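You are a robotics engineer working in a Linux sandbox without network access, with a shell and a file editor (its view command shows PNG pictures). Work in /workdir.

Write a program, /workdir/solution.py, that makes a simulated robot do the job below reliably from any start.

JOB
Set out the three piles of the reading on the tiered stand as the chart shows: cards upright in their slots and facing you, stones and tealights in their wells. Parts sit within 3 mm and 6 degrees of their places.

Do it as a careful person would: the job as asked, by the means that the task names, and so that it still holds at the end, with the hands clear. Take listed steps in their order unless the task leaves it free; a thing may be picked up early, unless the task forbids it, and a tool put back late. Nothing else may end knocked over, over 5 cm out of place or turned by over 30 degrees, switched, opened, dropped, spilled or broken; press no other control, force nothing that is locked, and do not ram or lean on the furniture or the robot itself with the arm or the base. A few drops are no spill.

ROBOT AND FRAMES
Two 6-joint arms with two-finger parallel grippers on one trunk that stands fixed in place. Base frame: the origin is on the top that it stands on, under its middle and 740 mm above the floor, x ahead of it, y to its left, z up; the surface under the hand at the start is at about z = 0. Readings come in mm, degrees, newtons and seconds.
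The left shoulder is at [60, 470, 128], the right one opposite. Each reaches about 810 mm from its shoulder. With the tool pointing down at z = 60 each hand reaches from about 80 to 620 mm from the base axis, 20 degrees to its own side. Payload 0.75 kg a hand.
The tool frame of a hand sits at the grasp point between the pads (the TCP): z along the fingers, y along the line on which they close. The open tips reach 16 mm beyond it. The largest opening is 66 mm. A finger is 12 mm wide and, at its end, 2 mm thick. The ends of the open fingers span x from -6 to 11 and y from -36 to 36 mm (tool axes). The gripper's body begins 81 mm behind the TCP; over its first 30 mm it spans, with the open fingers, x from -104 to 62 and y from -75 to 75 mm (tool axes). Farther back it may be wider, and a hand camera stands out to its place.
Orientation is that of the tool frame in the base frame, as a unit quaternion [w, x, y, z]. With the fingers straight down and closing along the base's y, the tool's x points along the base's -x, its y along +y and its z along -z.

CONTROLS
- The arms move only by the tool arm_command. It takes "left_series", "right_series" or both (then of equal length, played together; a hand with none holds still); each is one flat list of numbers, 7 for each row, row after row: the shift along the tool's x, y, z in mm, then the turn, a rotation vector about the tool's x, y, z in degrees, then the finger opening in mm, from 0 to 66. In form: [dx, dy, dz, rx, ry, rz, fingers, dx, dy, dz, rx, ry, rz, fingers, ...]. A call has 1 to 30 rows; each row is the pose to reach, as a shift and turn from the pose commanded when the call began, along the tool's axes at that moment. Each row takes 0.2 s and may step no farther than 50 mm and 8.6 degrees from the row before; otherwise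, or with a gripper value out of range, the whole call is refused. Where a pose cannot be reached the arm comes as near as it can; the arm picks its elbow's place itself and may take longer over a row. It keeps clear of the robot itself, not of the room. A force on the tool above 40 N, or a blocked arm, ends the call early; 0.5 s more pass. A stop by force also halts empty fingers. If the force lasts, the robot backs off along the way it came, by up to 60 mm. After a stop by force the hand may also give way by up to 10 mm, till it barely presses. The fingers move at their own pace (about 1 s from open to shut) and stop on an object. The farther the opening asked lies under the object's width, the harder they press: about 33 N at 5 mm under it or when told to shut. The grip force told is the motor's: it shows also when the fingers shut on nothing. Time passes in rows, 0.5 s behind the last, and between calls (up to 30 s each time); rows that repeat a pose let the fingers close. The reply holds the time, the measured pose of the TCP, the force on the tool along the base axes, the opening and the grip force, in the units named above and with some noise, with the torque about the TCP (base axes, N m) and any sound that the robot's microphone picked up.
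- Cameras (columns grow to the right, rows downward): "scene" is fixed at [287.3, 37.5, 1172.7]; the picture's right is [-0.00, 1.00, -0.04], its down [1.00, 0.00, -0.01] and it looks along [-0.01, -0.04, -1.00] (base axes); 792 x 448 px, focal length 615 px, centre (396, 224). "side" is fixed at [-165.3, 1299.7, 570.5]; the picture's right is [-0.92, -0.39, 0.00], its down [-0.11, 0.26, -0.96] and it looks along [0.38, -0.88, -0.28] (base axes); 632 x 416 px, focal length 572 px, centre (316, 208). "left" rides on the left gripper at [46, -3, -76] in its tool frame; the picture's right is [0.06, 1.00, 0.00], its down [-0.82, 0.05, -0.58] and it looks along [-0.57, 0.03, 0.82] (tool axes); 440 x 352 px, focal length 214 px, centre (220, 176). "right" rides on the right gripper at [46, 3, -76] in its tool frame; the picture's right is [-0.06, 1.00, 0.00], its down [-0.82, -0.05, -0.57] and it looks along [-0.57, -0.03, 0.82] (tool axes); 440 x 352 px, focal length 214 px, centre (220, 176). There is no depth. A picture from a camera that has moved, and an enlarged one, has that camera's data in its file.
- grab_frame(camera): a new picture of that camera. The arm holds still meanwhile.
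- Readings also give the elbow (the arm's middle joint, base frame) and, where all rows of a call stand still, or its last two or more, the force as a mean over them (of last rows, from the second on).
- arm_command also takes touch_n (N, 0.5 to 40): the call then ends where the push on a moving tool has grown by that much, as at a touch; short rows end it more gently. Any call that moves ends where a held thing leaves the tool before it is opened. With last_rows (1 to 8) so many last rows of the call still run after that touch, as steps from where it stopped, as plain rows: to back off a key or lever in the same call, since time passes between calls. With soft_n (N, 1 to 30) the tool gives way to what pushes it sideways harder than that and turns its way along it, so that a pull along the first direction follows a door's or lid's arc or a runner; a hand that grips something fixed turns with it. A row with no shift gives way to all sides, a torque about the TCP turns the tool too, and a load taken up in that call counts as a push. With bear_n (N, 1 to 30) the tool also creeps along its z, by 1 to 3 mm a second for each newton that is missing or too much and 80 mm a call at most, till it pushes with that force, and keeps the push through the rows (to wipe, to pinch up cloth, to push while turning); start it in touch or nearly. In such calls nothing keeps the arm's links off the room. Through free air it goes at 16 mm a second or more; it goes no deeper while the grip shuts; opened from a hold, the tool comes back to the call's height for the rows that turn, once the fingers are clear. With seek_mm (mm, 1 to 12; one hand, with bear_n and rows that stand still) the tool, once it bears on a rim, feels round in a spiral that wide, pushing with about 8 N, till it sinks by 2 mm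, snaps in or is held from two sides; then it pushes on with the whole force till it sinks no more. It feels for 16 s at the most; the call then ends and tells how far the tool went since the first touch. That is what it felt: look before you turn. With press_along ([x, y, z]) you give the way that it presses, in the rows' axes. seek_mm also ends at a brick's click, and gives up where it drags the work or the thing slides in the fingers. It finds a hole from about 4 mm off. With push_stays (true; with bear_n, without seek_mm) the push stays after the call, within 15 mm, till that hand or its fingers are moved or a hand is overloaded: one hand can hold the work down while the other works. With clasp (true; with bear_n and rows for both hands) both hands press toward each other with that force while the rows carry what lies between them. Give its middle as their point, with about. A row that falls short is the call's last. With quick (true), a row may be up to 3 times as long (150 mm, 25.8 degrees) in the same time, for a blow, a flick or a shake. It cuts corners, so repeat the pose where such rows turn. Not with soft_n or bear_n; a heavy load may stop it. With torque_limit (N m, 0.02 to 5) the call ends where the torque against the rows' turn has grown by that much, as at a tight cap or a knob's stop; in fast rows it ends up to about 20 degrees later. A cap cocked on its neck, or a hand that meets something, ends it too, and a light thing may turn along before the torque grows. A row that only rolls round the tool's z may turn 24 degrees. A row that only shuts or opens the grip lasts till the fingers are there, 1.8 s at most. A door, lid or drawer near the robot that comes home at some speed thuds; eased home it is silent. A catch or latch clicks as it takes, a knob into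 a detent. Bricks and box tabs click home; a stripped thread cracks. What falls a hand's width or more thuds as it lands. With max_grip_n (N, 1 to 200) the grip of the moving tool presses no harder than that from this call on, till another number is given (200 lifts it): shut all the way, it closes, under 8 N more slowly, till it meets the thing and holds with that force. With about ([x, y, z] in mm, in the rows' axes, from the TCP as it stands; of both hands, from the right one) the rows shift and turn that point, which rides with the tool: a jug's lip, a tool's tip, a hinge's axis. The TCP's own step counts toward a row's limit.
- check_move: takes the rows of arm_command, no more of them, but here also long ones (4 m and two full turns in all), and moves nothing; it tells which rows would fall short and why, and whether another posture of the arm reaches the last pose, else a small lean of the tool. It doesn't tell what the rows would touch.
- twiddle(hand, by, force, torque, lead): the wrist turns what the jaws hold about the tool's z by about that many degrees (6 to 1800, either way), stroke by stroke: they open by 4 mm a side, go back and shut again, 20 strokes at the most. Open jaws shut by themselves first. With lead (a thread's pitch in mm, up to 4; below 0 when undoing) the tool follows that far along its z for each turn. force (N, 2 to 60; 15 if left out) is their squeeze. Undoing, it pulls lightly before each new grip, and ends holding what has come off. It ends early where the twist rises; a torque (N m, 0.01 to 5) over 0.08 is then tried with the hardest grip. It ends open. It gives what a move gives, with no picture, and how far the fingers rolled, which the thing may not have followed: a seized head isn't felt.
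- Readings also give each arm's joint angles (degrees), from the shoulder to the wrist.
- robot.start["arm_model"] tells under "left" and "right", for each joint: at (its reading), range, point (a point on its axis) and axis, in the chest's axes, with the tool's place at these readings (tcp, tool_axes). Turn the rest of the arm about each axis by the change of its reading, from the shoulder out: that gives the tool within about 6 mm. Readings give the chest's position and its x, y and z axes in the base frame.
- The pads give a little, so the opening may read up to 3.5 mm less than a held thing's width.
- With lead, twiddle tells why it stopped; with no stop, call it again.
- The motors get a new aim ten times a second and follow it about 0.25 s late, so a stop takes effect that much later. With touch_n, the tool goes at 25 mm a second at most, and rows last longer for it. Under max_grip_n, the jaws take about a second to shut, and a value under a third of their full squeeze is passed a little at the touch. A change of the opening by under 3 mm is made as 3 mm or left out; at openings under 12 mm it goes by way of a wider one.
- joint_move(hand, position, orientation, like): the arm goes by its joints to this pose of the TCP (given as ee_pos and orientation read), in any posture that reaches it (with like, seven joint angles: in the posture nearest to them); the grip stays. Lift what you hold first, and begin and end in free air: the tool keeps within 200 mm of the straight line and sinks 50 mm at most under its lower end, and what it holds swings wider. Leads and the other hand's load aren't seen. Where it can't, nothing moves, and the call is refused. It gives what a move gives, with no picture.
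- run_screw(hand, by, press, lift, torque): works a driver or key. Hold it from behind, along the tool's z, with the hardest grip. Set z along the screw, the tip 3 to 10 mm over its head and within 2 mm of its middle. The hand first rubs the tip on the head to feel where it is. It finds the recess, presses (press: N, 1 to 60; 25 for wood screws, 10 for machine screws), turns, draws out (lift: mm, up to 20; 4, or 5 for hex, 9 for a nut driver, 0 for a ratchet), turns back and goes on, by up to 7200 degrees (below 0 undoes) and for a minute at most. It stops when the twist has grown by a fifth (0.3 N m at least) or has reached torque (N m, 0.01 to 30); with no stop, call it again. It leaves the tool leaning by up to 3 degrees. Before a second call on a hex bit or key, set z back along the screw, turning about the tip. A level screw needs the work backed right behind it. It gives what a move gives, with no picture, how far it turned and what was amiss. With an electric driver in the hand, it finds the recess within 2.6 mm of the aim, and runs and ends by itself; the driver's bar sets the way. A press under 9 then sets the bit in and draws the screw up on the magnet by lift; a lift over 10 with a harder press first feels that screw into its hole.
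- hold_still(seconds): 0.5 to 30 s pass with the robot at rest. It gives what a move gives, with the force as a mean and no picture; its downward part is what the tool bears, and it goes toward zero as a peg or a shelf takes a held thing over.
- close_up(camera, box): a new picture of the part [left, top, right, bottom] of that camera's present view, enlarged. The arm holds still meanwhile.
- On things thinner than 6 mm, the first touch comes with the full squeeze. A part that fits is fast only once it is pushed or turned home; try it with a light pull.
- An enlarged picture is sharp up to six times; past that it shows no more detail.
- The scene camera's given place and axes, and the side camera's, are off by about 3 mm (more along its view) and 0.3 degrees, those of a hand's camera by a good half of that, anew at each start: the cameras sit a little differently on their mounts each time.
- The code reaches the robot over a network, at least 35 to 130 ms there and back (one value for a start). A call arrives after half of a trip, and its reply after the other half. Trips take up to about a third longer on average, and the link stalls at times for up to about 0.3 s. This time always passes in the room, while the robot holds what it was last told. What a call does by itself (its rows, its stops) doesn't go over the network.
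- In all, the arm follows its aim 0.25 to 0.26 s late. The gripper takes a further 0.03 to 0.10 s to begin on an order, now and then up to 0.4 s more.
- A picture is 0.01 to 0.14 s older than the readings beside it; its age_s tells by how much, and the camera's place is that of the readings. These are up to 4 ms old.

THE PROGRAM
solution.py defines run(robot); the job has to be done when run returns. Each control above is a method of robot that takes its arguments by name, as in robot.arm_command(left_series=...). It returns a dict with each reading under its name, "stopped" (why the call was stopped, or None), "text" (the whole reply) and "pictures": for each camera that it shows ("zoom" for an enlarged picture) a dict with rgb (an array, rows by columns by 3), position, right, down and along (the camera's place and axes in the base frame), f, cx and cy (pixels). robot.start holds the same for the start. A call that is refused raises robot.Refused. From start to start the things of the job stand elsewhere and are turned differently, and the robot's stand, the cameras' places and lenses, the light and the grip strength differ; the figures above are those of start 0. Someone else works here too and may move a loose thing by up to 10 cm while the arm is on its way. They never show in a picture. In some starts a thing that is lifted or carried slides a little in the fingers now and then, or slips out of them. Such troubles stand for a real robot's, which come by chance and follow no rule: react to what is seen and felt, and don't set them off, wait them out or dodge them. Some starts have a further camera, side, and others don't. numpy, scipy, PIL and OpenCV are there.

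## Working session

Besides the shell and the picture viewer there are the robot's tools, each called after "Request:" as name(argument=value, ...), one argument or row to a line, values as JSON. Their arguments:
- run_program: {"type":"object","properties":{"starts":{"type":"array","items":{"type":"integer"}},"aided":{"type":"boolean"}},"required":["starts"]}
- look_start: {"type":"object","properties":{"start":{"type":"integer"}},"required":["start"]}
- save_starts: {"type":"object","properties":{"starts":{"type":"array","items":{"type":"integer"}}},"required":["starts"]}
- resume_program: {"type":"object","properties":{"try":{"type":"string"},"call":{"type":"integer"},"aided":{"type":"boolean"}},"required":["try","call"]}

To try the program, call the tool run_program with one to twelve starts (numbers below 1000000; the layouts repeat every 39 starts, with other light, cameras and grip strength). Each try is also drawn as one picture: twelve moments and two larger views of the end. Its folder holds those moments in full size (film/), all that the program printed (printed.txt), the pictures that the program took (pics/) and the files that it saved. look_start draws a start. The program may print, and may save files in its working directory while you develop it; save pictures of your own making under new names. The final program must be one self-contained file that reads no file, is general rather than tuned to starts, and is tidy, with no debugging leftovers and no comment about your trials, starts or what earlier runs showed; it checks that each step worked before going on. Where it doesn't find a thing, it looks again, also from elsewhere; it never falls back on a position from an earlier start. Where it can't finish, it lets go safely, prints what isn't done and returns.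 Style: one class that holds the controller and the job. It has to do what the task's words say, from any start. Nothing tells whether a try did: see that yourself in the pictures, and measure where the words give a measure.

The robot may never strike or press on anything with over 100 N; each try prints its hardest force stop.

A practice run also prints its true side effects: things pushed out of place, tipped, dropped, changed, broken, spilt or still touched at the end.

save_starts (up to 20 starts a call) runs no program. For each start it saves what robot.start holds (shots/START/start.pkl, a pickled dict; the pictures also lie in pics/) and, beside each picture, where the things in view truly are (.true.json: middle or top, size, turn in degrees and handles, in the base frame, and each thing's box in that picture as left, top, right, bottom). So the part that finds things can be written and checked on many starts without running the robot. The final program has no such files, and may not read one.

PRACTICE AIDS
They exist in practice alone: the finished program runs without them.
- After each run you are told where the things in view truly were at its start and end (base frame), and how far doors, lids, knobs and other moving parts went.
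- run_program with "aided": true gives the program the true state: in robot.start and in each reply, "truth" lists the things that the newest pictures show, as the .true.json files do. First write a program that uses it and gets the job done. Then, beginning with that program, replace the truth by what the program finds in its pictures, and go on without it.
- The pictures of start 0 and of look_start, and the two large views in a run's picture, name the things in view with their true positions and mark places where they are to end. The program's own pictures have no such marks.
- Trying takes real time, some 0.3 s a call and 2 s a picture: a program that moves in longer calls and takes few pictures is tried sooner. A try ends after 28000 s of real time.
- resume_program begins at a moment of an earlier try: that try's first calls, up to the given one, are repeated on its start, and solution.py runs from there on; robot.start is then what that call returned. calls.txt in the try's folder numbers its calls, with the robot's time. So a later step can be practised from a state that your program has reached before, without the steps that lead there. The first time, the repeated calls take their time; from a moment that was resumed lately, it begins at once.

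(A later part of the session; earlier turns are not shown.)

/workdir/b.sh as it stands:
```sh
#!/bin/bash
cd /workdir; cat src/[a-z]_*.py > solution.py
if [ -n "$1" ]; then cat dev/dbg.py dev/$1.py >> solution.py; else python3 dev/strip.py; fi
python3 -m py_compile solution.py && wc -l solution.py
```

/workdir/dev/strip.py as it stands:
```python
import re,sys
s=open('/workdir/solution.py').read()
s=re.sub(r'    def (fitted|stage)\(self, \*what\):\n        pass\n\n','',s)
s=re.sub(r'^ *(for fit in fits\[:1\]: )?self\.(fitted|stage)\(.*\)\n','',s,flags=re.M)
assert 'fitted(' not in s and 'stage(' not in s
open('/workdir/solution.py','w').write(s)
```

```bash
cd /workdir; ./b.sh; cmp solution.py /tmp/solution_032.py && echo identical; sed -n 1,330p solution.py
```

```text
2469 solution.py
identical
"""Set out a three-pile card reading on the tiered stand, as its chart shows.

Lengths are in mm and angles in degrees.  A pose is a 4 x 4 matrix in the base
frame.  Joint angles run from the shoulder to the tool and are the true ones,
that is, the readings plus the offsets found by looking at the stand.
"""

from functools import partial
from itertools import product
from types import SimpleNamespace as Record

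import cv2
import numpy as np
from scipy.linalg import block_diag
from scipy.optimize import least_squares, linear_sum_assignment
from scipy.sparse.csgraph import dijkstra
from scipy.spatial.transform import Rotation

# The stand and the mat that bears it and the card holders, in their own frame:
# origin on the table under the stand's middle.
MAT_TOP, MAT_FRONT, MAT_BACK, MAT_HALF_WIDTH = 9.0, -121.0, 164.0, 410.0
FELT_FRONT, FELT_BACK = -115.0, 160.0
STAND_FRONT, STAND_BACK, STAND_HALF_WIDTH = -102.9, 103.1, 182.7
TRAY_TOP = 27.0
STEP_START, STEP_DEPTH = -24.0, 42.0
STEP_TOPS, STEP_NAMES = (33.0, 58.0, 83.0), ("low", "middle", "top")
PILE_YS = (118.0, 0.0, -118.0)
SLOT_HALF_LENGTH, SLOT_DEPTH = 50.0, 16.0
WELL_X = -64.7
WELLS = {"stone": Record(y=31.0, radius=15.2, depth=8.0),
         "tealight": Record(y=-26.9, radius=20.8, depth=5.0)}

# The loose things, in their own frames: origin in the middle of the foot.
CARD_WIDTH, CARD_HEIGHT = 97.0, 142.0
RACK_FLOOR, RACK_DEPTH = 11.0, 18.0
PRINT_SCALE = np.array([1.0, 0.99, 0.99])
HALF_SIZES = {"card": (0.5, CARD_WIDTH / 2, CARD_HEIGHT / 2),
              "stone": (14.5, 14.5, 21.0), "tealight": (19.5, 19.5, 7.5)}
# Radius and height of the rings that outline a stone, and the wax of a tealight.
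PROFILES = {"stone": [(13.1, 0), (14.1, 1.5), (14.4, 6), (14.6, 14), (14.6, 21), (13.4, 27),
                      (12.1, 32), (9.0, 37), (6.3, 40.5), (3.5, 42)],
            "tealight": [(18.2, 14.3)]}
# Redness and blueness, against the grey mat, of the parts and of what lies around them.
PART_COLOURS = {("green", "stone"): (-0.39, -0.33), ("pink", "stone"): (0.18, 0.02),
                ("blue", "stone"): (-0.12, 0.55), ("yellow", "tealight"): (0.13, -1.07),
                ("teal", "tealight"): (-0.91, -0.04), ("pink", "tealight"): (0.62, 0.30)}
OTHER_COLOURS = [(0.0, 0.0), (0.08, -0.15), (0.16, -0.31), (0.34, -0.41), (0.3, -0.25),
                 (0.55, -0.45), (0.2, -0.5)]
BACK_COLOUR, BACK_COLOUR_SPREAD = (-0.09, -0.44), (0.16, 0.28)

# The chart, in its own frame: origin in the middle of its lower edge.
CHART_WIDTH, CHART_HEIGHT, CHART_LEAN = 421.0, 302.0, 30.2
CHART_COLUMNS, CHART_ROWS = (117.5, 1.0, -115.5), (89.8, 157.5, 225.1)
THUMBNAIL_SIZE = np.array([0.0, 42.8, 63.3])
CHART_SPOTS = {"stone": (-2.0, 36.0), "tealight": (-57.0, 36.0)}

# The arms.
UPPER_ARM, ELBOW_SET, FOREARM, HAND = 305.94, 11.31, 300.0, 199.75
JOINT_LOW = np.array([-120.0, -70.0, 30.0, -150.0, 12.0, -168.0])
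JOINT_HIGH = np.array([120.0, 64.0, 160.0, 150.0, 116.0, 168.0])
WIDEST = 66.0
UP = np.array([0.0, 0.0, 1.0])
TURNED_OVER = np.diag([-1.0, -1.0, 1.0, 1.0])


class Trouble(Exception):
    """A step did not work out."""


class Jam(Trouble):
    """A thing is stuck fast."""


# --------------------------------------------------------------------------
# Frames

def turn(axis, angle):
    """Rotation matrices about the x (0), y (1) or z (2) axis."""
    angle = np.radians(angle)
    matrix = np.zeros(np.shape(angle) + (3, 3))
    i, j = (axis + 1) % 3, (axis + 2) % 3
    matrix[..., axis, axis] = 1
    matrix[..., i, i] = matrix[..., j, j] = np.cos(angle)
    matrix[..., j, i] = np.sin(angle)
    matrix[..., i, j] = -np.sin(angle)
    return matrix


def heading(pose):
    return np.degrees(np.arctan2(pose[1, 0], pose[0, 0]))


def rotation(vector):
    return Rotation.from_rotvec(vector, degrees=True).as_matrix()


def rotation_vector(matrix):
    return Rotation.from_matrix(matrix).as_rotvec(degrees=True)


def frame(origin=(0, 0, 0), axes=np.eye(3)):
    origin, axes = np.asarray(origin, float), np.asarray(axes, float)
    pose = np.zeros(np.broadcast_shapes(origin.shape[:-1], axes.shape[:-2]) + (4, 4))
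    pose[..., :3, :3], pose[..., :3, 3], pose[..., 3, 3] = axes, origin, 1
    return pose


def invert(pose):
    return np.linalg.inv(pose)


def place(pose, points):
    """Points of a pose's frame, in the frame that the pose is given in."""
    return np.asarray(points, float) @ pose[:3, :3].T + pose[:3, 3]


def shifted(pose, shift):
    return frame(pose[..., :3, 3] + shift, pose[..., :3, :3])


def nudged(pose, change):
    """A pose shifted and turned along its own axes by six numbers."""
    return pose @ frame(change[:3], rotation(change[3:]))


def difference(pose, other):
    """The six numbers by which pose is nudged to give other."""
    step = invert(pose) @ other
    return np.r_[step[:3, 3], rotation_vector(step[:3, :3])]


def unit(vectors):
    vectors = np.asarray(vectors, float)
    return vectors / (np.linalg.norm(vectors, axis=-1, keepdims=True) + 1e-12)


def angle_between(a, b):
    return np.degrees(np.arccos(np.clip((unit(a) * unit(b)).sum(-1), -1, 1)))


def swing(a, b):
    """The least rotation that takes direction a to direction b."""
    return rotation(unit(np.cross(a, b)) * angle_between(a, b)[..., None])


def fan(axis):
    """Directions about an axis, the nearest to it first."""
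    spread = [slant * axes[:, 0] - UP for slant in (0.35, 0.7, 1.1)
              for axes in turn(2, np.arange(0, 360, 45))]
    return np.array([-UP] + spread) @ swing(-UP, axis).T


def pointing_down(yaw, tilt=0.0):
    """Tool axes for fingers that point down, tilted about their closing line."""
    return turn(2, yaw) @ turn(1, 180.0 + np.asarray(tilt))


# --------------------------------------------------------------------------
# Arm kinematics

def linkage(shoulder, q):
    """Elbow, wrist and tool pose for joint angles of shape (..., 6)."""
    base = turn(2, q[..., 0])
    elbow = shoulder + UPPER_ARM * (base @ turn(1, q[..., 1] + ELBOW_SET))[..., 2]
    forearm = base @ turn(1, q[..., 1] + q[..., 2] - 90)
    wrist = elbow + FOREARM * forearm[..., 0]
    axes = forearm @ turn(0, q[..., 3]) @ turn(1, q[..., 4] + 90) @ turn(2, q[..., 5])
    return elbow, wrist, frame(wrist + HAND * axes[..., 2], axes)


def forward(shoulder, q):
    return linkage(shoulder, q)[2]


def inverse(shoulder, tool):
    """Joint angles, elbow up and wrist bent down, for tool poses."""
    reach = tool[..., :3, 3] - HAND * tool[..., :3, 2] - shoulder
    out, up = np.hypot(reach[..., 0], reach[..., 1]), reach[..., 2]
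    span = np.hypot(out, up)
    cosine = (UPPER_ARM ** 2 + span ** 2 - FOREARM ** 2) / (2 * UPPER_ARM * span)
    upper = np.arctan2(out, up) - np.arccos(np.clip(cosine, -1, 1))
    dip = np.degrees(np.arctan2(UPPER_ARM * np.cos(upper) - up, out - UPPER_ARM * np.sin(upper)))
    base = np.degrees(np.arctan2(reach[..., 1], reach[..., 0]))
    lift = np.degrees(upper) - ELBOW_SET
    hand = np.swapaxes(turn(2, base) @ turn(1, dip), -1, -2) @ tool[..., :3, :3] @ turn(1, -90.0)
    wrist = np.degrees([np.arctan2(hand[..., 1, 0], -hand[..., 2, 0]),
                        np.arccos(np.clip(hand[..., 0, 0], -1, 1)),
                        np.arctan2(hand[..., 0, 1], hand[..., 0, 2])])
    return np.stack([base, lift, dip + 90 - lift, *wrist], axis=-1)


def in_range(q):
    """Whether the joints keep to their limits, and the wrist off the first joint's axis."""
    out = (UPPER_ARM * np.sin(np.radians(q[..., 1] + ELBOW_SET))
           + FOREARM * np.sin(np.radians(q[..., 1] + q[..., 2])))
    return ((q >= JOINT_LOW) & (q <= JOINT_HIGH)).all(-1) & (out > 80)


def shoulder_load(q):
    """Gravity's torque on the shoulder, as a share of that at full stretch."""
    upper = np.sin(np.radians(q[..., 1] + ELBOW_SET))
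    lower = np.cos(np.radians(q[..., 1] + q[..., 2] - 90))
    hand = forward(np.zeros(3), q * [0, 1, 1, 1, 1, 1])[..., 0, 2]
    return 0.585 * upper + 0.355 * lower + 0.06 * hand


def joint_loads(q):
    """Gravity's torque on each joint, as a share of its most, less its usual share."""
    roll, pitch = np.radians(q[..., 3]), np.radians(q[..., 4])
    dip = np.radians(q[..., 1] + q[..., 2] - 90)
    loads = np.zeros(q.shape)
    loads[..., 1] = shoulder_load(q) - 0.7
    loads[..., 2] = np.cos(dip) - 0.8
    loads[..., 3] = -np.cos(dip) * np.sin(roll) * np.sin(pitch)
    loads[..., 4] = np.cos(dip) * np.cos(roll) * np.cos(pitch) - np.sin(dip) * np.sin(pitch)
    return loads


def droop(q):
    """How far each joint comes to rest from its command, friction aside."""
    sag = np.zeros(q.shape)
    sag[..., 1] = 1.6 * shoulder_load(q) + 0.08
    sag[..., 2] = 0.5
    sag[..., 4] = 0.1
    return sag


def friction(q):
    """How far each joint trails its command."""
    lag = np.zeros(q.shape) + [0.3, 0.0, 0.38, 0.11, 0.11, 0.18]
    lag[..., 1] = 0.15 + 0.75 * np.abs(shoulder_load(q))
    return lag


# --------------------------------------------------------------------------
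# Bodies: the robot is a set of balls (x, y, z, radius), the room a set of solids.

def gripper_balls(width, padding=0.0):
    """The fingers, and the body of the gripper grown by padding."""
    fingers, body = [], [(53, 0, -78, 15), (-5, 0, -112, 32), (-42, 0, -112, 22),
                         (0, 0, -150, 30), (0, 0, -195, 34)]
    for side in (-1, 1):
        for z in (14.5, 10, 4, -4, -14, -27, -42, -58):
            back = min(16 - z, 56)
            radius, half = max(1.5, 1 + 0.195 * back), 6 + 0.3 * back
            fingers += [(x + 1, side * (width / 2 + radius), z, radius)
                        for x in (radius - half, 0, half - radius)]
        body += [(x, side * y, -84, 16) for x in (-8, 8) for y in (12, 37, 62)]
        body += [(x, side * 12, z, 13) for x in (-95, -66) for z in (-101, -124)]
    return np.vstack([fingers, np.add(body, [0, 0, 0, padding])])


def thing_balls(kind):
    if kind == "card":
        across = np.linspace(-0.5, 0.5, 8) * (CARD_WIDTH - 2)
        return np.array([(0, y, z, 1) for y in across
                         for z in np.linspace(1, CARD_HEIGHT - 1, 11)
                         if z < 2 or abs(y) == across[-1]])
    if kind == "stone":
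        return np.array([(0, 0, 13, 14.5), (0, 0, 29, 13)], float)
    around = np.radians(np.arange(0, 360, 45))
    return np.array([(12 * np.cos(a), 12 * np.sin(a), 7.5, 7.5) for a in around])


def moved_balls(pose, balls):
    return np.c_[place(pose, balls[:, :3]), balls[:, 3]]


def arm_balls(shoulder, q, hand_balls):
    """All balls of an arm for joint angles of shape (n, 6), as (n, balls, 4)."""
    elbow, wrist, tool = linkage(shoulder, q)
    along = np.linspace(0, 1, 7)[:-1, None]
    corner = shoulder + FOREARM * (turn(2, q[:, 0]) @ turn(1, q[:, 1]))[..., 2]
    centres = [hand_balls[:, :3] @ np.swapaxes(tool[:, :3, :3], 1, 2) + tool[:, None, :3, 3],
               elbow[:, None] + along * (wrist - elbow)[:, None], corner[:, None],
               elbow[:, None] + along[1:4] * (shoulder - elbow)[:, None]]
    radii = np.r_[hand_balls[:, 3], [36] * 6, 56, [36] * 3]
    centres = np.concatenate(centres, axis=1)
    return np.dstack([centres, np.broadcast_to(radii, centres.shape[:2])])


def solid(pose, low, high, round_=False):
    """A box, or the cylinder within it, by two corners in a pose's frame."""
    low, high = np.asarray(low, float), np.asarray(high, float)
    return Record(pose=pose @ frame((low + high) / 2), half=(high - low) / 2, round=round_)


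def thing_solid(kind, pose, slack=0.0):
    x, y, z = HALF_SIZES[kind]
    return solid(pose, (-x - slack, -y - slack, 0), (x + slack, y + slack, 2 * z + slack),
                 kind != "card")


def stand_solids(stand):
    solids = [solid(stand, (STAND_FRONT, -STAND_HALF_WIDTH, -20),
                    (STEP_START, STAND_HALF_WIDTH, TRAY_TOP))]
    for i, top in enumerate(STEP_TOPS):
        solids.append(solid(stand, (STEP_START + i * STEP_DEPTH, -STAND_HALF_WIDTH, -20),
                            (STEP_START + (i + 1) * STEP_DEPTH, STAND_HALF_WIDTH, top)))
    return solids


def clearance(balls, solids):
    """The least gap to any solid, for each set in balls of shape (n, balls, 4)."""
    gap = np.full(len(balls), 1e3)
    centres, radii = balls[..., :3], balls[..., 3]
    low, high = centres.min((0, 1)), centres.max((0, 1))
    for body in solids:
        extent = np.abs(body.pose[:3, :3]) @ body.half + 80
        if (body.pose[:3, 3] + extent < low).any() or (body.pose[:3, 3] - extent > high).any():
            continue
        x, y, z = np.moveaxis(np.abs((centres - body.pose[:3, 3]) @ body.pose[:3, :3]), -1, 0)
        if body.round:
            out = [np.hypot(x, y) - body.half[0], z - body.half[2]]
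        else:
            out = [x - body.half[0], y - body.half[1], z - body.half[2]]
        outside = np.sqrt(sum(np.maximum(part, 0) ** 2 for part in out))
        inside = np.minimum(np.maximum.reduce(out), 0)
        gap = np.minimum(gap, (outside + inside - radii).min(1))
    return gap


def ball_clearance(balls, others):
    """The least gap of an arm's bulk, fingertips and card to the balls of another arm."""
    mine = balls[:, (balls[0, :, 3] > 10) | (balls[0, :, 3] <= 1.5)]
    squares = ((mine[..., :3] ** 2).sum(-1)[..., None] + (others[:, :3] ** 2).sum(-1)
               - 2 * mine[..., :3] @ others[:, :3].T)
    return (np.sqrt(np.maximum(squares, 0)) - mine[..., 3:] - others[:, 3]).min((1, 2))
```

```bash
cd /workdir; cat src/f_handle.py
```

```text
    # ---- planning a carry

    def slot(self, step, pile):
        x = STEP_START + (step + 0.5) * STEP_DEPTH
        return Record(pose=self.stand @ frame((x, PILE_YS[pile], STEP_TOPS[step] - SLOT_DEPTH)),
                      depth=SLOT_DEPTH)

    def well(self, kind, pile):
        well = WELLS[kind]
        return Record(pose=self.stand @ frame((WELL_X, PILE_YS[pile] + well.y,
                                               TRAY_TOP - well.depth)), depth=well.depth)

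    def stopovers(self, thing):
        """Free places where a thing can be set down, to be taken again in another way."""
        if thing.kind == "card":
            stops = [self.slot(step, pile) for step in range(3) for pile in range(3)]
            stops += [Record(pose=rack, depth=RACK_DEPTH) for rack in self.racks]
        else:
            stops, (radius, _, half) = [], HALF_SIZES[thing.kind]
            for x, y, level in [(-160, y, 0) for y in (-130, 0, 130)] + [
                    (0, y, MAT_TOP) for y in (-238, 238)]:
                spot = place(self.stand, (x, y, level))
                poses = [pose_about(thing.kind, spot + half * UP)]
                if thing.kind == "stone":
                    poses += [pose_about(thing.kind, spot + radius * UP, axes[:, 0])
                              for axes in turn(2, np.arange(0, 360, 45))]
                stops += [Record(pose=pose, depth=0.0) for pose in poses]
        return [stop for stop in stops if self.vacant(thing, stop)]

    def vacant(self, thing, target):
        balls = moved_balls(target.pose, thing_balls(thing.kind))
        return clearance(balls[None], self.loose([thing]))[0] > (8 if target.depth else 24)

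    @staticmethod
    def grips(kind):
        """Tool poses in a thing's frame, and a cost for each."""
        if kind == "card":
            tilt, yaw, across = [a.ravel() for a in np.meshgrid(
                np.arange(-50, 51, 10), (-90, 90), (-28, -14, 0, 14, 28))]
        else:
            tilt = np.arange(-120, 121, 7.5) if kind == "stone" else np.arange(-45, 46, 7.5)
            yaw = across = 0 * tilt
        axes = pointing_down(yaw, tilt)
        pads = np.c_[0 * across, across, 0 * across + GRIP_HEIGHT[kind]]
        return frame(pads - axes @ PAD, axes), np.abs(across) / 40

    @staticmethod
    def way_costs(arm, tools, hand, solids, wanted=True):
        """What it costs an arm to take each of some ways, given as tool poses by steps."""
        q = inverse(arm.shoulder, tools)
        smooth = np.abs(np.diff(q, axis=0)).max((0, -1), initial=0) < 30
        usable = wanted & in_range(q).all(0) & smooth
        gap = np.full(usable.shape, -99.0)
        if usable.any():
            balls = arm_balls(arm.shoulder, q[:, usable].reshape(-1, 6), hand)
            gap[usable] = clearance(balls[:, :-3], solids).reshape(len(q), -1).min(0)
        slack, q = np.minimum(q - JOINT_LOW, JOINT_HIGH - q).min((0, -1)), q[-1]
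        cost = (np.maximum(0, 7 - gap) ** 2 / 6 + 20 * (gap < 0.8) + 4 * np.maximum(0, 4 - slack)
                + np.maximum(0, 55 - q[..., 2]) ** 2 / 300 + np.maximum(0, 40 - q[..., 4]) / 12
                + (q[..., 3] / 90) ** 2 + (q[..., 5] / 170) ** 6)
        return np.where(gap > -4.5, cost, np.inf)

    def reach_costs(self, arm, thing, pose, grips, width, rise, spin=15):
        """Cost and tool pose of each grip on a thing at a pose, for each spin about its axis."""
        spins = frame(axes=turn(2, np.arange(0, 360, 360 if thing.kind == "card" else spin)))
        tools = pose @ spins[:, None] @ grips
        ways = np.array([shifted(tools, share * rise * UP) for share in (0, 0.35, 1)])
        slant, askew = angle_between(tools[..., :3, 2], -UP), np.abs(tools[..., 2, 1])
        costs = self.way_costs(arm, ways, gripper_balls(width, 6.0), self.obstacles([thing]),
                               (slant < 70) & (askew < 0.5))
        return costs + 8 * askew + (slant / 48) ** 2, tools

    def put_costs(self, arm, thing, target, grips):
        lift = min(target.depth, 6)
        costs, tools = self.reach_costs(arm, thing, shifted(target.pose, lift * UP), grips,
                                        LET_GO_WIDTHS[thing.kind], target.depth + PUT_RISE - lift)
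        return costs, shifted(tools, -lift * UP)

    @staticmethod
    def as_taken(thing):
        """The pose in which the fingers will hold a thing, and how wide they open for it.
        A card that leans back is partly righted, to keep the hand off the one behind."""
        excess = 0.0
        if thing.kind == "card":
            excess = np.clip(angle_between(thing.pose[:3, 0], UP) - 91.5, 0, 4)
        return (thing.pose @ frame(axes=turn(1, -excess)),
                OPEN_WIDTHS[thing.kind] + 2.2 * excess)

    def plan(self, thing):
        """The next leg of a thing's best way to its goal: the arm, the grip and the target."""
        if thing.fallen:
            return self.plan_pick_up(thing, self.arms)
        grips, own_costs = self.grips(thing.kind)
        pose, width = self.as_taken(thing)
        picks = [self.reach_costs(arm, thing, pose, grips, width, PICK_RISE, 5)
                 for arm in self.arms]

        def costs_at(target):
            return np.array([self.put_costs(arm, thing, target, grips)[0].min(0)
                             for arm in self.arms])

        def leg(target, put_costs):
            costs = own_costs + np.array([costs.min(0) for costs, _ in picks]) + put_costs
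            which, grip = np.unravel_index(costs.argmin(), costs.shape)
            spin = picks[which][0][:, grip].argmin()
            return Record(cost=costs.min(), arm=self.arms[which], target=target,
                          grip=invert(pose) @ picks[which][1][spin, grip])

        at_goal = costs_at(thing.goal)
        legs = [leg(thing.goal, at_goal)]
        if legs[0].cost > STOPOVER_COST:
            for stop in self.stopovers(thing):
                at_stop = costs_at(stop)
                onward = STOPOVER_COST + (own_costs + at_stop + at_goal).min()
                legs.append(leg(stop, at_stop + onward))
        best = min(legs, key=lambda leg: leg.cost)
        return best if np.isfinite(best.cost) else None

    # ---- taking a thing

    def holding(self, arm, thing):
        """Whether the fingers are shut on a thing.  A card is too thin to show in their
        opening, but it shows in their motor's force."""
        if thing.kind != "card":
            return -7 < arm.width - 2 * HALF_SIZES[thing.kind][0] < 5
        if arm.width < 2.5 and arm.squeeze > 1.12 * arm.idle_squeeze:
            return True
        return self.mean_squeeze(arm) > 1.06 * arm.idle_squeeze and arm.width < 2.5

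    def fit_near(self, view, part, pose, spread):
        """The fit of a part that is right before a hand's camera, or None."""
        self.classify(view)
        inside = paint(np.zeros(view.classes.shape, np.uint8), view,
                       place(pose, ring_points(part.kind)), 1) > 0
        own = inside & coloured_like(view, part)
        if own.sum() <= 0.2 * inside.sum():
            return None
        set_likeness(view, np.median(view.colours[own], axis=0))
        fit = fit_outline(part.kind, [Record(**{**vars(view), "balls": ()})], pose, spread,
                          self.blockers([part]), 2 * spread[0])
        self.fitted("near", view, part, fit)
        return fit if fit.share > 0.35 else None

    def pick(self, arm, thing, grip):
        """Take a thing and lift it clear."""
        self.park(self.other(arm))
        if thing.kind == "card" and not self.measure_card(arm, thing):
            raise Trouble(f"{thing.name} is not where it was")
        pose, width = self.as_taken(thing)
        self.travel(arm, inverse(arm.shoulder, shifted(pose @ grip, PICK_RISE * UP)), width)
        if thing.kind != "card":
            pose = self.aim_at(arm, thing)
        thing.exact = False
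        self.glide(arm, pose @ grip, 10.0)
        self.trim(arm, pose @ grip, PAD, 1.0)
        inside = invert(arm.tool) @ pose
        self.set_fingers(arm, 0.0)
        arm.held, arm.grip = thing, invert(squared(thing.kind, inside))
        self.stage("shut", arm)
        if not self.holding(arm, thing):
            raise Trouble(f"the fingers have missed {thing.name}")
        self.relax(arm)
        self.lift(arm, shifted(arm.tool, PICK_RISE * UP), width)

    def lift(self, arm, end, width):
        """Lift what has just been taken.  If it holds the hand back, leave it where it was."""
        start = arm.tool
        self.glide(arm, end, 9.0)
        self.stage("lifted", arm, end)
        if np.linalg.norm((end - arm.tool)[:3, 3]) > 14:
            self.glide(arm, start, 9.0)
            self.set_fingers(arm, width)
            raise Jam(f"{arm.held.name} is stuck fast")
        if not self.holding(arm, arm.held):
            raise Trouble(f"{arm.held.name} has not come with the hand")

    def stage(self, *what):
        pass

    def aim_at(self, arm, part):
        """A part's pose as seen from just above it, to make sure that it is there."""
        middle = middle_of(part.kind, part.pose)
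        view = self.zoom(arm, box_corners(middle, 34), 2.0)
        fit = self.fit_near(view, part, part.pose, (4, 4, 4, 1, 1, 1))
        if fit is not None:
            step = on_level(view, project(view, middle_of(part.kind, fit.pose)), middle[2]) - middle
            if np.linalg.norm(step) < 9:
                part.pose = shifted(part.pose, step)
                return part.pose
        part.exact = False
        raise Trouble(f"{part.name} has been moved")

    # ---- picking up a card that has fallen

    def plan_pick_up(self, card, arms):
        """The best way to get the fingers round a fallen card's rim, and round no other
        card with it, or None."""
        legs, solids = [], self.obstacles([card]) + [thing_solid("card", card.pose)]
        others = [body for body in self.loose([card]) if not body.round]
        for arm, slant in product(arms, (0, 14, 27, 38, 48)):
            (grips, costs), width = rim_grips(slant), 18 + 0.22 * slant
            tools, rise = card.pose @ grips, PICK_RISE + 15 + 2 * slant
            ways = np.array([tools @ frame(-back * UP) for back in (0, 15, PICK_RISE)])
            low, high = inverse(arm.shoulder, np.array([tools, shifted(tools, rise * UP)]))
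            costs += self.way_costs(arm, ways, gripper_balls(width, 6.0), solids,
                                    in_range(high) & (np.abs(high - low).max(-1) < 60))
            room = clearance((tools @ np.r_[PAD, 1])[:, None], others)
            costs += np.maximum(0, 34 - room) ** 2 / 15
            legs.append(Record(cost=costs.min(), arm=arm, target=card.goal,
                               grip=grips[costs.argmin()], width=width, rise=rise))
        best = min(legs, key=lambda leg: leg.cost)
        return best if np.isfinite(best.cost) else None

    def pinch(self, arm, pose, grip, width):
        """Run the fingers over the rim of a card at this pose, and shut them."""
        self.travel(arm, inverse(arm.shoulder, pose @ grip @ frame(-PICK_RISE * UP)), width)
        self.glide(arm, pose @ grip, 6.0)
        arm.grip = invert(squared("card", invert(arm.tool) @ pose))
        self.set_fingers(arm, 0.0)
        self.stage("shut", arm)

    def pick_up(self, arm, card):
        """Take a fallen card and lift it clear, the way that has most room."""
        leg = self.measure_fallen(arm, card) and self.plan_pick_up(card, [arm])
        card.exact = False
        if not leg:
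            raise Trouble(f"{card.name} does not lie as it did")
        self.stage("plan", leg, card)
        self.pinch(arm, card.pose, leg.grip, leg.width)
        arm.held = card
        self.relax(arm)
        steps = -leg.rise * unit(fan(-UP))
        ways = np.array([shifted(arm.tool, share * steps) for share in (0.15, 0.3, 0.6, 1)])
        load = moved_balls(invert(arm.tool) @ card.pose, thing_balls("card"))
        costs = self.way_costs(arm, ways, np.vstack([gripper_balls(0.0), load]), self.obstacles())
        self.lift(arm, ways[-1, (costs + 0.1 * np.arange(len(costs))).argmin()], leg.width)

    def airy_poses(self, arm, low, high):
        """Poses for an arm's load, in a box of the stand's frame, and a cost for each."""
        middles = place(self.stand, self.random.uniform(low, high, (6000, 3)))
        poses = (frame(middles, Rotation.from_quat(self.random.normal(size=(6000, 4))).as_matrix())
                 @ frame(-HALF_SIZES[arm.held.kind][2] * UP))
        hand = self.hand_balls(arm) + [0, 0, 0, 12]
        costs = self.way_costs(arm, (poses @ arm.grip)[None], hand, self.obstacles())
        return poses[costs < 15], costs[costs < 15]

    def show_card(self, arm):
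        """Hold a card with its face toward the scene camera."""
        poses, costs = self.airy_poses(arm, (-130, -150, 250), (0, 150, 380))
        eye, face = self.scene_pose[:3, 3], face_points()[::20, ::16].reshape(-1, 3)
        costs += (angle_between(-poses[:, :3, 0], eye - poses[:, :3, 3]) / 20) ** 2
        q = inverse(arm.shoulder, poses @ arm.grip)
        balls = arm_balls(arm.shoulder, q, gripper_balls(0.0))
        others = self.balls_now(self.other(arm))
        for i in np.argsort(costs)[:40]:
            costs[i] += 20 * hidden(eye, place(poses[i], face), (),
                                    np.vstack([balls[i], others])).mean() - 20
        if len(costs):
            self.travel(arm, q[costs.argmin()])

    def check_grip(self, arm):
        """See how a card lies in the fingers, and which way up."""
        card = arm.held
        self.park(self.other(arm))
        for _ in range(3):
            self.show_card(arm)
            pose = arm.tool @ invert(arm.grip)
            middle = middle_of("card", pose)
            view = self.zoom(None, box_corners(middle, 95))
            for fit in self.fallen_fits([view], card, [middle], [pose])[:1]:
                self.fitted("held", view, card, fit)
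                inside = invert(arm.tool) @ fit.pose
                ray = middle_of("card", inside) - place(invert(arm.tool), view.pose[:3, 3])
                error = ray * middle_of("card", inside)[1] / ray[1]
                if shows_face(view, fit.pose) and np.linalg.norm(error) < 30 and fit.count > 120:
                    arm.grip = invert(squared("card", shifted(inside, -error)))
                    return
        raise Trouble(f"{card.name} is not to be seen in the hand")

    def errand_costs(self, arm, card, grips):
        """What it costs to set a card down somewhere, with each of these grips."""
        costs = [self.put_costs(arm, card, stop, grips)[0][0]
                 + STOPOVER_COST * (np.linalg.norm(stop.pose - card.goal.pose) > 9)
                 for stop in self.stopovers(card)]
        by_head = (grips @ np.r_[PAD, 1])[:, 2] > CARD_HEIGHT - 22
        return np.where(by_head, np.min(costs, axis=0, initial=np.inf), np.inf)

    def plan_meeting(self, giver, taker):
        """A pose at which to pass a card on, and the grip, by its head if it can be."""
        (grips, grip_costs), hand = rim_grips(0), gripper_balls(HAND_OVER_WIDTH, 6.0)
        given = moved_balls(giver.grip, hand)
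        balls = np.array([moved_balls(grip, hand) for grip in grips])
        apart = np.linalg.norm(balls[:, :, None, :3] - given[:, :3], axis=-1)
        gaps = np.minimum((apart - balls[..., 3:] - given[:, 3]).min((1, 2)),
                          2 * clearance(balls, [thing_solid("card", frame())]))
        grip_costs += (np.minimum(self.errand_costs(taker, giver.held, grips), 40)
                       + np.maximum(0, 24 - gaps) ** 2 / 3 + np.where(gaps > 12, 0, np.inf))
        poses, pose_costs = self.airy_poses(giver, (-130, -120, 250), (20, 120, 400))
        backs, meetings = frame(np.outer((0, -PICK_RISE), UP))[:, None], []
        free = in_range(inverse(giver.shoulder, poses @ giver.grip @ backs[1]))
        for i in np.argsort(grip_costs)[:30]:
            costs = grip_costs[i] + pose_costs + self.way_costs(
                taker, poses @ grips[i] @ backs, hand + [0, 0, 0, 12], self.obstacles(), free)
            meetings += [(costs[k], poses[k], grips[i]) for k in np.argsort(costs)[:5]]
        for cost, pose, grip in sorted(meetings, key=lambda meeting: meeting[0]):
            mine, its = [arm_balls(arm.shoulder, inverse(arm.shoulder, (pose @ own)[None]), hand)
                         for arm, own in ((giver, giver.grip), (taker, grip))]
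            if np.isfinite(cost) and ball_clearance(mine, its[0]) > 14:
                return pose, grip
        raise Trouble(f"there is no way to pass {giver.held.name} from hand to hand")

    def hand_over(self, giver):
        """Try to pass a card to the other hand."""
        card, taker = giver.held, self.other(giver)
        pose, grip = self.plan_meeting(giver, taker)
        self.travel(giver, inverse(giver.shoulder, pose @ giver.grip))
        self.pinch(taker, giver.tool @ invert(giver.grip), grip, HAND_OVER_WIDTH)
        keeper = taker if self.holding(taker, card) else giver
        empty = self.other(keeper)
        keeper.held, empty.held = card, None
        self.set_fingers(empty, HAND_OVER_WIDTH)
        self.glide(empty, forward(empty.shoulder, empty.goal) @ frame(-PICK_RISE * UP), 8.0)

    def regrip(self, card):
        """Pass a card between the hands till one holds it fit to be set down; that arm."""
        for _ in range(7):
            arm = next(arm for arm in self.arms if arm.held is card)
            try:
                self.check_grip(arm)
                if self.errand_costs(arm, card, arm.grip[None])[0] < 15:
                    return arm
                self.hand_over(arm)
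            except Trouble as trouble:
                if arm.held is card:
                    if not self.holding(arm, card):
                        raise
                    self.set_fingers(self.other(arm), HAND_OVER_WIDTH)
                print(trouble)
        raise Trouble(f"{card.name} cannot be taken by its head")

    # ---- setting a thing down

    def post_watcher(self, arm, target):
        """Bring the other hand's camera to where it sees a card go into a slot."""
        watcher = self.other(arm)
        points = place(target.pose, [(-3, y, z) for y in (-40, 0, 40) for z in (22, 70, 110, 150)])
        wishes = self.ahead(*[(1, arm.side * across, -down) for across, down in (
            (1.3, 1.0), (1.0, 0.9), (1.7, 1.3), (1.3, 1.6), (0.7, 1.0), (1.0, 1.8), (0.3, 1.2))])
        return watcher if self.face(watcher, points, wishes, (280, 320, 250, 370)) else None

    def gauge(self, arm, watcher):
        """Measure how the load hangs in the hand, and where it is against the stand."""
        thing, pose = arm.held, arm.tool @ invert(arm.grip)
        if not self.holding(arm, thing):
            raise Trouble(f"{thing.name} has slipped")
        if watcher is None:
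            return
        view = self.look(watcher)
        if thing.kind == "card":
            pose = self.fit_card(view, thing, pose, (4, 8, 6, 4, 0.8, 0.8), 16)
            if pose is not None:
                pose = shifted(pose, self.ahead((0, SIDE_VIEW_BIAS * arm.side, 0))[0])
                arm.grip = arm.aim = invert(pose) @ arm.tool
        else:
            firm, loose = [self.fit_near(view, thing, pose, spread) for spread in (
                (1.2, 1.2, 1.2, 0.7, 0.7, 0.01), (5, 5, 5, 10, 10, 0.01))]
            fit = loose if loose and (not firm or loose.count > firm.count + 12) else firm
            pose = pose if fit is None else fit.pose
            before = invert(view.pose) @ pose
            self.steady(view, 0.3, [thing_solid(thing.kind, pose, 2.0)])
            arm.grip, arm.aim = invert(pose) @ arm.tool, invert(view.pose @ before) @ arm.tool
        self.stage("gauged", arm)

    def hover(self, arm, watcher, pose):
        """Bring the load to a pose, correcting by sight."""
        for _ in range(4):
            self.glide(arm, pose @ arm.aim, 10.0)
            self.gauge(arm, watcher)
            miss = difference(pose, arm.tool @ invert(arm.aim))
            if np.linalg.norm(miss[:2]) < 3.5 and np.linalg.norm(miss[3:5]) < 2:
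                return
        if np.linalg.norm(miss[:3]) > 10:
            self.relax(arm)
            raise Trouble(f"something is in the way of {arm.held.name}")

    def lower(self, arm, pose, depth):
        """Lower the load till it bears; whether it has gone in, rather than on the rim.
        A card's foot is eased against the near wall of its slot on the way."""
        tool, foot = pose @ arm.aim, invert(arm.aim)[:3, 3]

        def height():
            return place(arm.tool, foot)[2] - pose[2, 3]

        def lag():
            return (arm.tool - forward(arm.shoulder, arm.goal))[2, 3]

        self.shift(arm, (depth + 3.5 - height()) * UP)
        self.trim(arm, tool, foot, 0.6)
        free, entry, aside = lag(), None, None
        for _ in range(16):
            before = height()
            self.shift(arm, -3.5 * UP, 0.0 if aside is None else aside)
            inside = height() < min(0.55 * depth, 5) or not depth
            self.stage("down", arm, height(), lag() - free)
            stalled = before - height() < 1.3 and lag() - free > (3.5 if inside else 7)
            if stalled or lag() - free > 10 or height() < -10:
                break
            if arm.held.kind == "card" and height() < depth - 4:
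                entry = arm.tool if entry is None else entry
                aside = self.wrist_step(arm, shifted(entry, -3 * pose[:3, 0]), foot, 0.9)
        self.relax(arm)
        return inside

    def stand_up(self, arm, watcher, card, seat):
        """Tip a card that leans back between the open fingers upright; whether it is.

        Its slot leaves a card room to lean too far, and it stays up only if it is quite
        plumb.  With its foot at the near wall, that wall stops it just there.
        """
        tip = np.array([1.0, 0.0, FINGERTIP])
        off = place(invert(seat) @ arm.tool, tip)[0]
        self.trim(arm, shifted(arm.tool, (-2.8 - off) * seat[:3, 0]), tip, 0.6)
        for width in (12.0, 9.5, 7.0, 4.5):
            self.set_fingers(arm, width, LET_GO_WIDTHS["card"])
            if watcher is not None:
                self.see_card(watcher, card)
            self.stage("toss", arm, card, seat, width, place(invert(seat) @ arm.tool, tip)[0])
            if not card.exact or difference(seat, card.pose)[4] < 0.9:
                break
        return not card.exact or -0.35 < difference(seat, card.pose)[4] < 0.9

    def put(self, arm, target):
        """Set the load down in a place, let go and draw back."""
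        thing, arm.aim = arm.held, arm.grip
        costs, tools = self.put_costs(arm, thing, target, arm.grip[None])
        seat = tools[costs.argmin(), 0] @ invert(arm.grip)
        pose = seat @ frame(axes=turn(1, 2.0 * (thing.kind == "card")))
        self.travel(arm, inverse(arm.shoulder,
                                 shifted(pose @ arm.grip, (target.depth + PUT_RISE) * UP)))
        watcher = self.post_watcher(arm, target) if thing.kind == "card" else arm
        self.gauge(arm, watcher)
        for x, y in SEARCH:
            trial = shifted(pose, self.ahead((x, y, 0))[0])
            self.hover(arm, watcher, shifted(trial, (target.depth + 10) * UP))
            if self.lower(arm, trial, target.depth):
                break
            self.shift(arm, 8 * UP)
        else:
            self.shift(arm, PUT_RISE * UP)
            raise Trouble(f"{thing.name} does not go in")
        self.stage("seated", arm)
        self.set_fingers(arm, LET_GO_WIDTHS[thing.kind])
        arm.held, thing.pose, thing.fallen = None, seat, False
        thing.let_go, thing.lost_at = self.time, seat[:3, 3]
        if thing.kind == "card":
            thing.plumb = self.stand_up(arm, watcher, thing, seat)
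        self.glide(arm, shifted(arm.tool, PICK_RISE * UP))
        if thing.kind == "card" and watcher is not None:
            self.see_card(watcher, thing)
        self.stage("off", arm, thing)
```

```bash
cd /workdir; cat src/g_job.py
```

```text
    # ---- the job

    def in_place(self, thing):
        """Whether a thing has been seen to sit in its slot or well.  These centre what is
        down in them, and what rests on their rims is higher or tilted."""
        if thing.pose is None or not thing.exact:
            return False
        miss = difference(thing.goal.pose, thing.pose)
        return (np.linalg.norm(miss[:2]) < 6.5 and abs(miss[2]) < 5
                and angle_between(thing.pose[:3, 2], UP) < SEATED_TILTS[thing.kind])

    def locate(self, thing):
        """Make sure that a thing's exact pose is known."""
        if thing.kind == "card":
            if not thing.exact:
                self.find_card(thing)
            return
        if thing.pose is None:
            for arm in self.arms:
                self.park(arm)
            self.find_parts()
        if thing.pose is None:
            thing.false_leads.clear()
            raise Trouble(f"{thing.name} is not to be seen")
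        if not thing.exact:
            self.measure_part(thing)

    def nearest_arm(self, pose):
        return min(self.arms, key=lambda arm: np.linalg.norm(arm.shoulder - pose[:3, 3]))

    def carry(self, thing, leg):
        """Take a thing along one leg; if it will not go there, set it down elsewhere."""
        arm = leg.arm
        try:
            if thing.fallen:
                self.pick_up(arm, thing)
            else:
                self.pick(arm, thing, leg.grip)
            self.follow_stand()
            if thing.fallen:
                arm = self.regrip(thing)
            stops = sorted(self.stopovers(thing),
                           key=lambda stop: np.linalg.norm(stop.pose - leg.target.pose))
            for target in [thing.goal] * 2 * (leg.target is thing.goal) + stops:
                try:
                    if self.vacant(thing, target) and np.isfinite(
                            self.put_costs(arm, thing, target, arm.grip[None])[0].min()):
                        return self.put(arm, target)
                except Trouble as trouble:
                    if arm.held is None or not self.holding(arm, thing):
                        raise
                    print(trouble)
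                    self.follow_stand()
        finally:
            for arm in self.arms:
                self.free_hand(arm)

    def free_hand(self, arm):
        """After a mishap, open a hand and draw it back.  A load is first brought down low."""
        if arm.adrift:
            self.anchor(arm)
        if arm.held is None:
            return
        thing = arm.held
        try:
            if self.holding(arm, thing):
                poses, _ = self.airy_poses(arm, (-200, -200, 10), (-130, 200, 70))
                for pose in sorted(poses, key=lambda pose: middle_of(thing.kind, pose)[2])[:1]:
                    self.travel(arm, inverse(arm.shoulder, pose @ arm.grip))
        finally:
            arm.held, thing.exact = None, False
            thing.lost_at = middle_of(thing.kind, arm.tool @ invert(arm.grip))
            self.stage("lost", arm, thing)
            self.set_fingers(arm, OPEN_WIDTHS[thing.kind])
            self.glide(arm, arm.tool @ frame(-PICK_RISE * UP))

    def bring(self, thing):
        """Bring a thing to its place, leg by leg, and see that it sits there."""
        for _ in range(6):
            unseen = thing.pose is None
            try:
                self.locate(thing)
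                thing.done = thing.plumb and self.in_place(thing)
                ready = not thing.done and (thing.fallen or self.vacant(thing, thing.goal))
                leg = self.plan(thing) if ready else None
                self.stage("plan", leg, thing)
                if leg is None:
                    thing.exact = thing.done
                    return
                self.carry(thing, leg)
            except Trouble as trouble:
                print(trouble)
                self.follow_stand()
                if isinstance(trouble, Jam) or (unseen and thing.pose is None):
                    return

    def in_turn(self):
        """What is left to do: the parts first, then the cards, the longest reach first."""
        def rank(thing):
            if thing.pose is None:
                return 2, 0
            if thing.kind != "card":
                return 0, thing.pose[0, 3]
            return 1, -np.linalg.norm((self.nearest_arm(thing.pose).shoulder
                                       - thing.goal.pose[:3, 3])[:2])

        return sorted((thing for thing in self.things if not thing.done), key=rank)

    def inspect(self):
        """Look once more at all that has been set down, when it has had time to settle."""
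        for arm in self.arms:
            self.park(arm)
        self.follow_stand()
        placed = sorted((thing for thing in self.things if thing.done),
                        key=lambda thing: (thing.kind == "card", thing.let_go))
        for thing in placed:
            thing.exact = False
        for thing in placed:
            while thing.kind == "card" and self.time < thing.let_go + SETTLING_TIME:
                self.take(self.robot.hold_still(seconds=30))
            try:
                self.locate(thing)
            except Trouble as trouble:
                print(trouble)
            thing.done = thing.exact = self.in_place(thing)
            self.stage("plan", None, thing)

    def lay_out(self):
        try:
            self.survey()
            for _ in range(4):
                for thing in self.in_turn():
                    self.bring(thing)
                self.inspect()
                if not self.in_turn():
                    break
        except (Trouble, self.robot.Refused) as trouble:
            print(f"Giving up: {trouble}")
        for arm in self.arms:
            try:
                self.park(arm)
            except (Trouble, self.robot.Refused) as trouble:
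                print(trouble)
        left = [thing.name for thing in self.in_turn()] if self.things else ["the whole reading"]
        print("Not done: " + ", ".join(left) if left else "The reading is set out.")


def run(robot):
    Reading(robot).lay_out()
```

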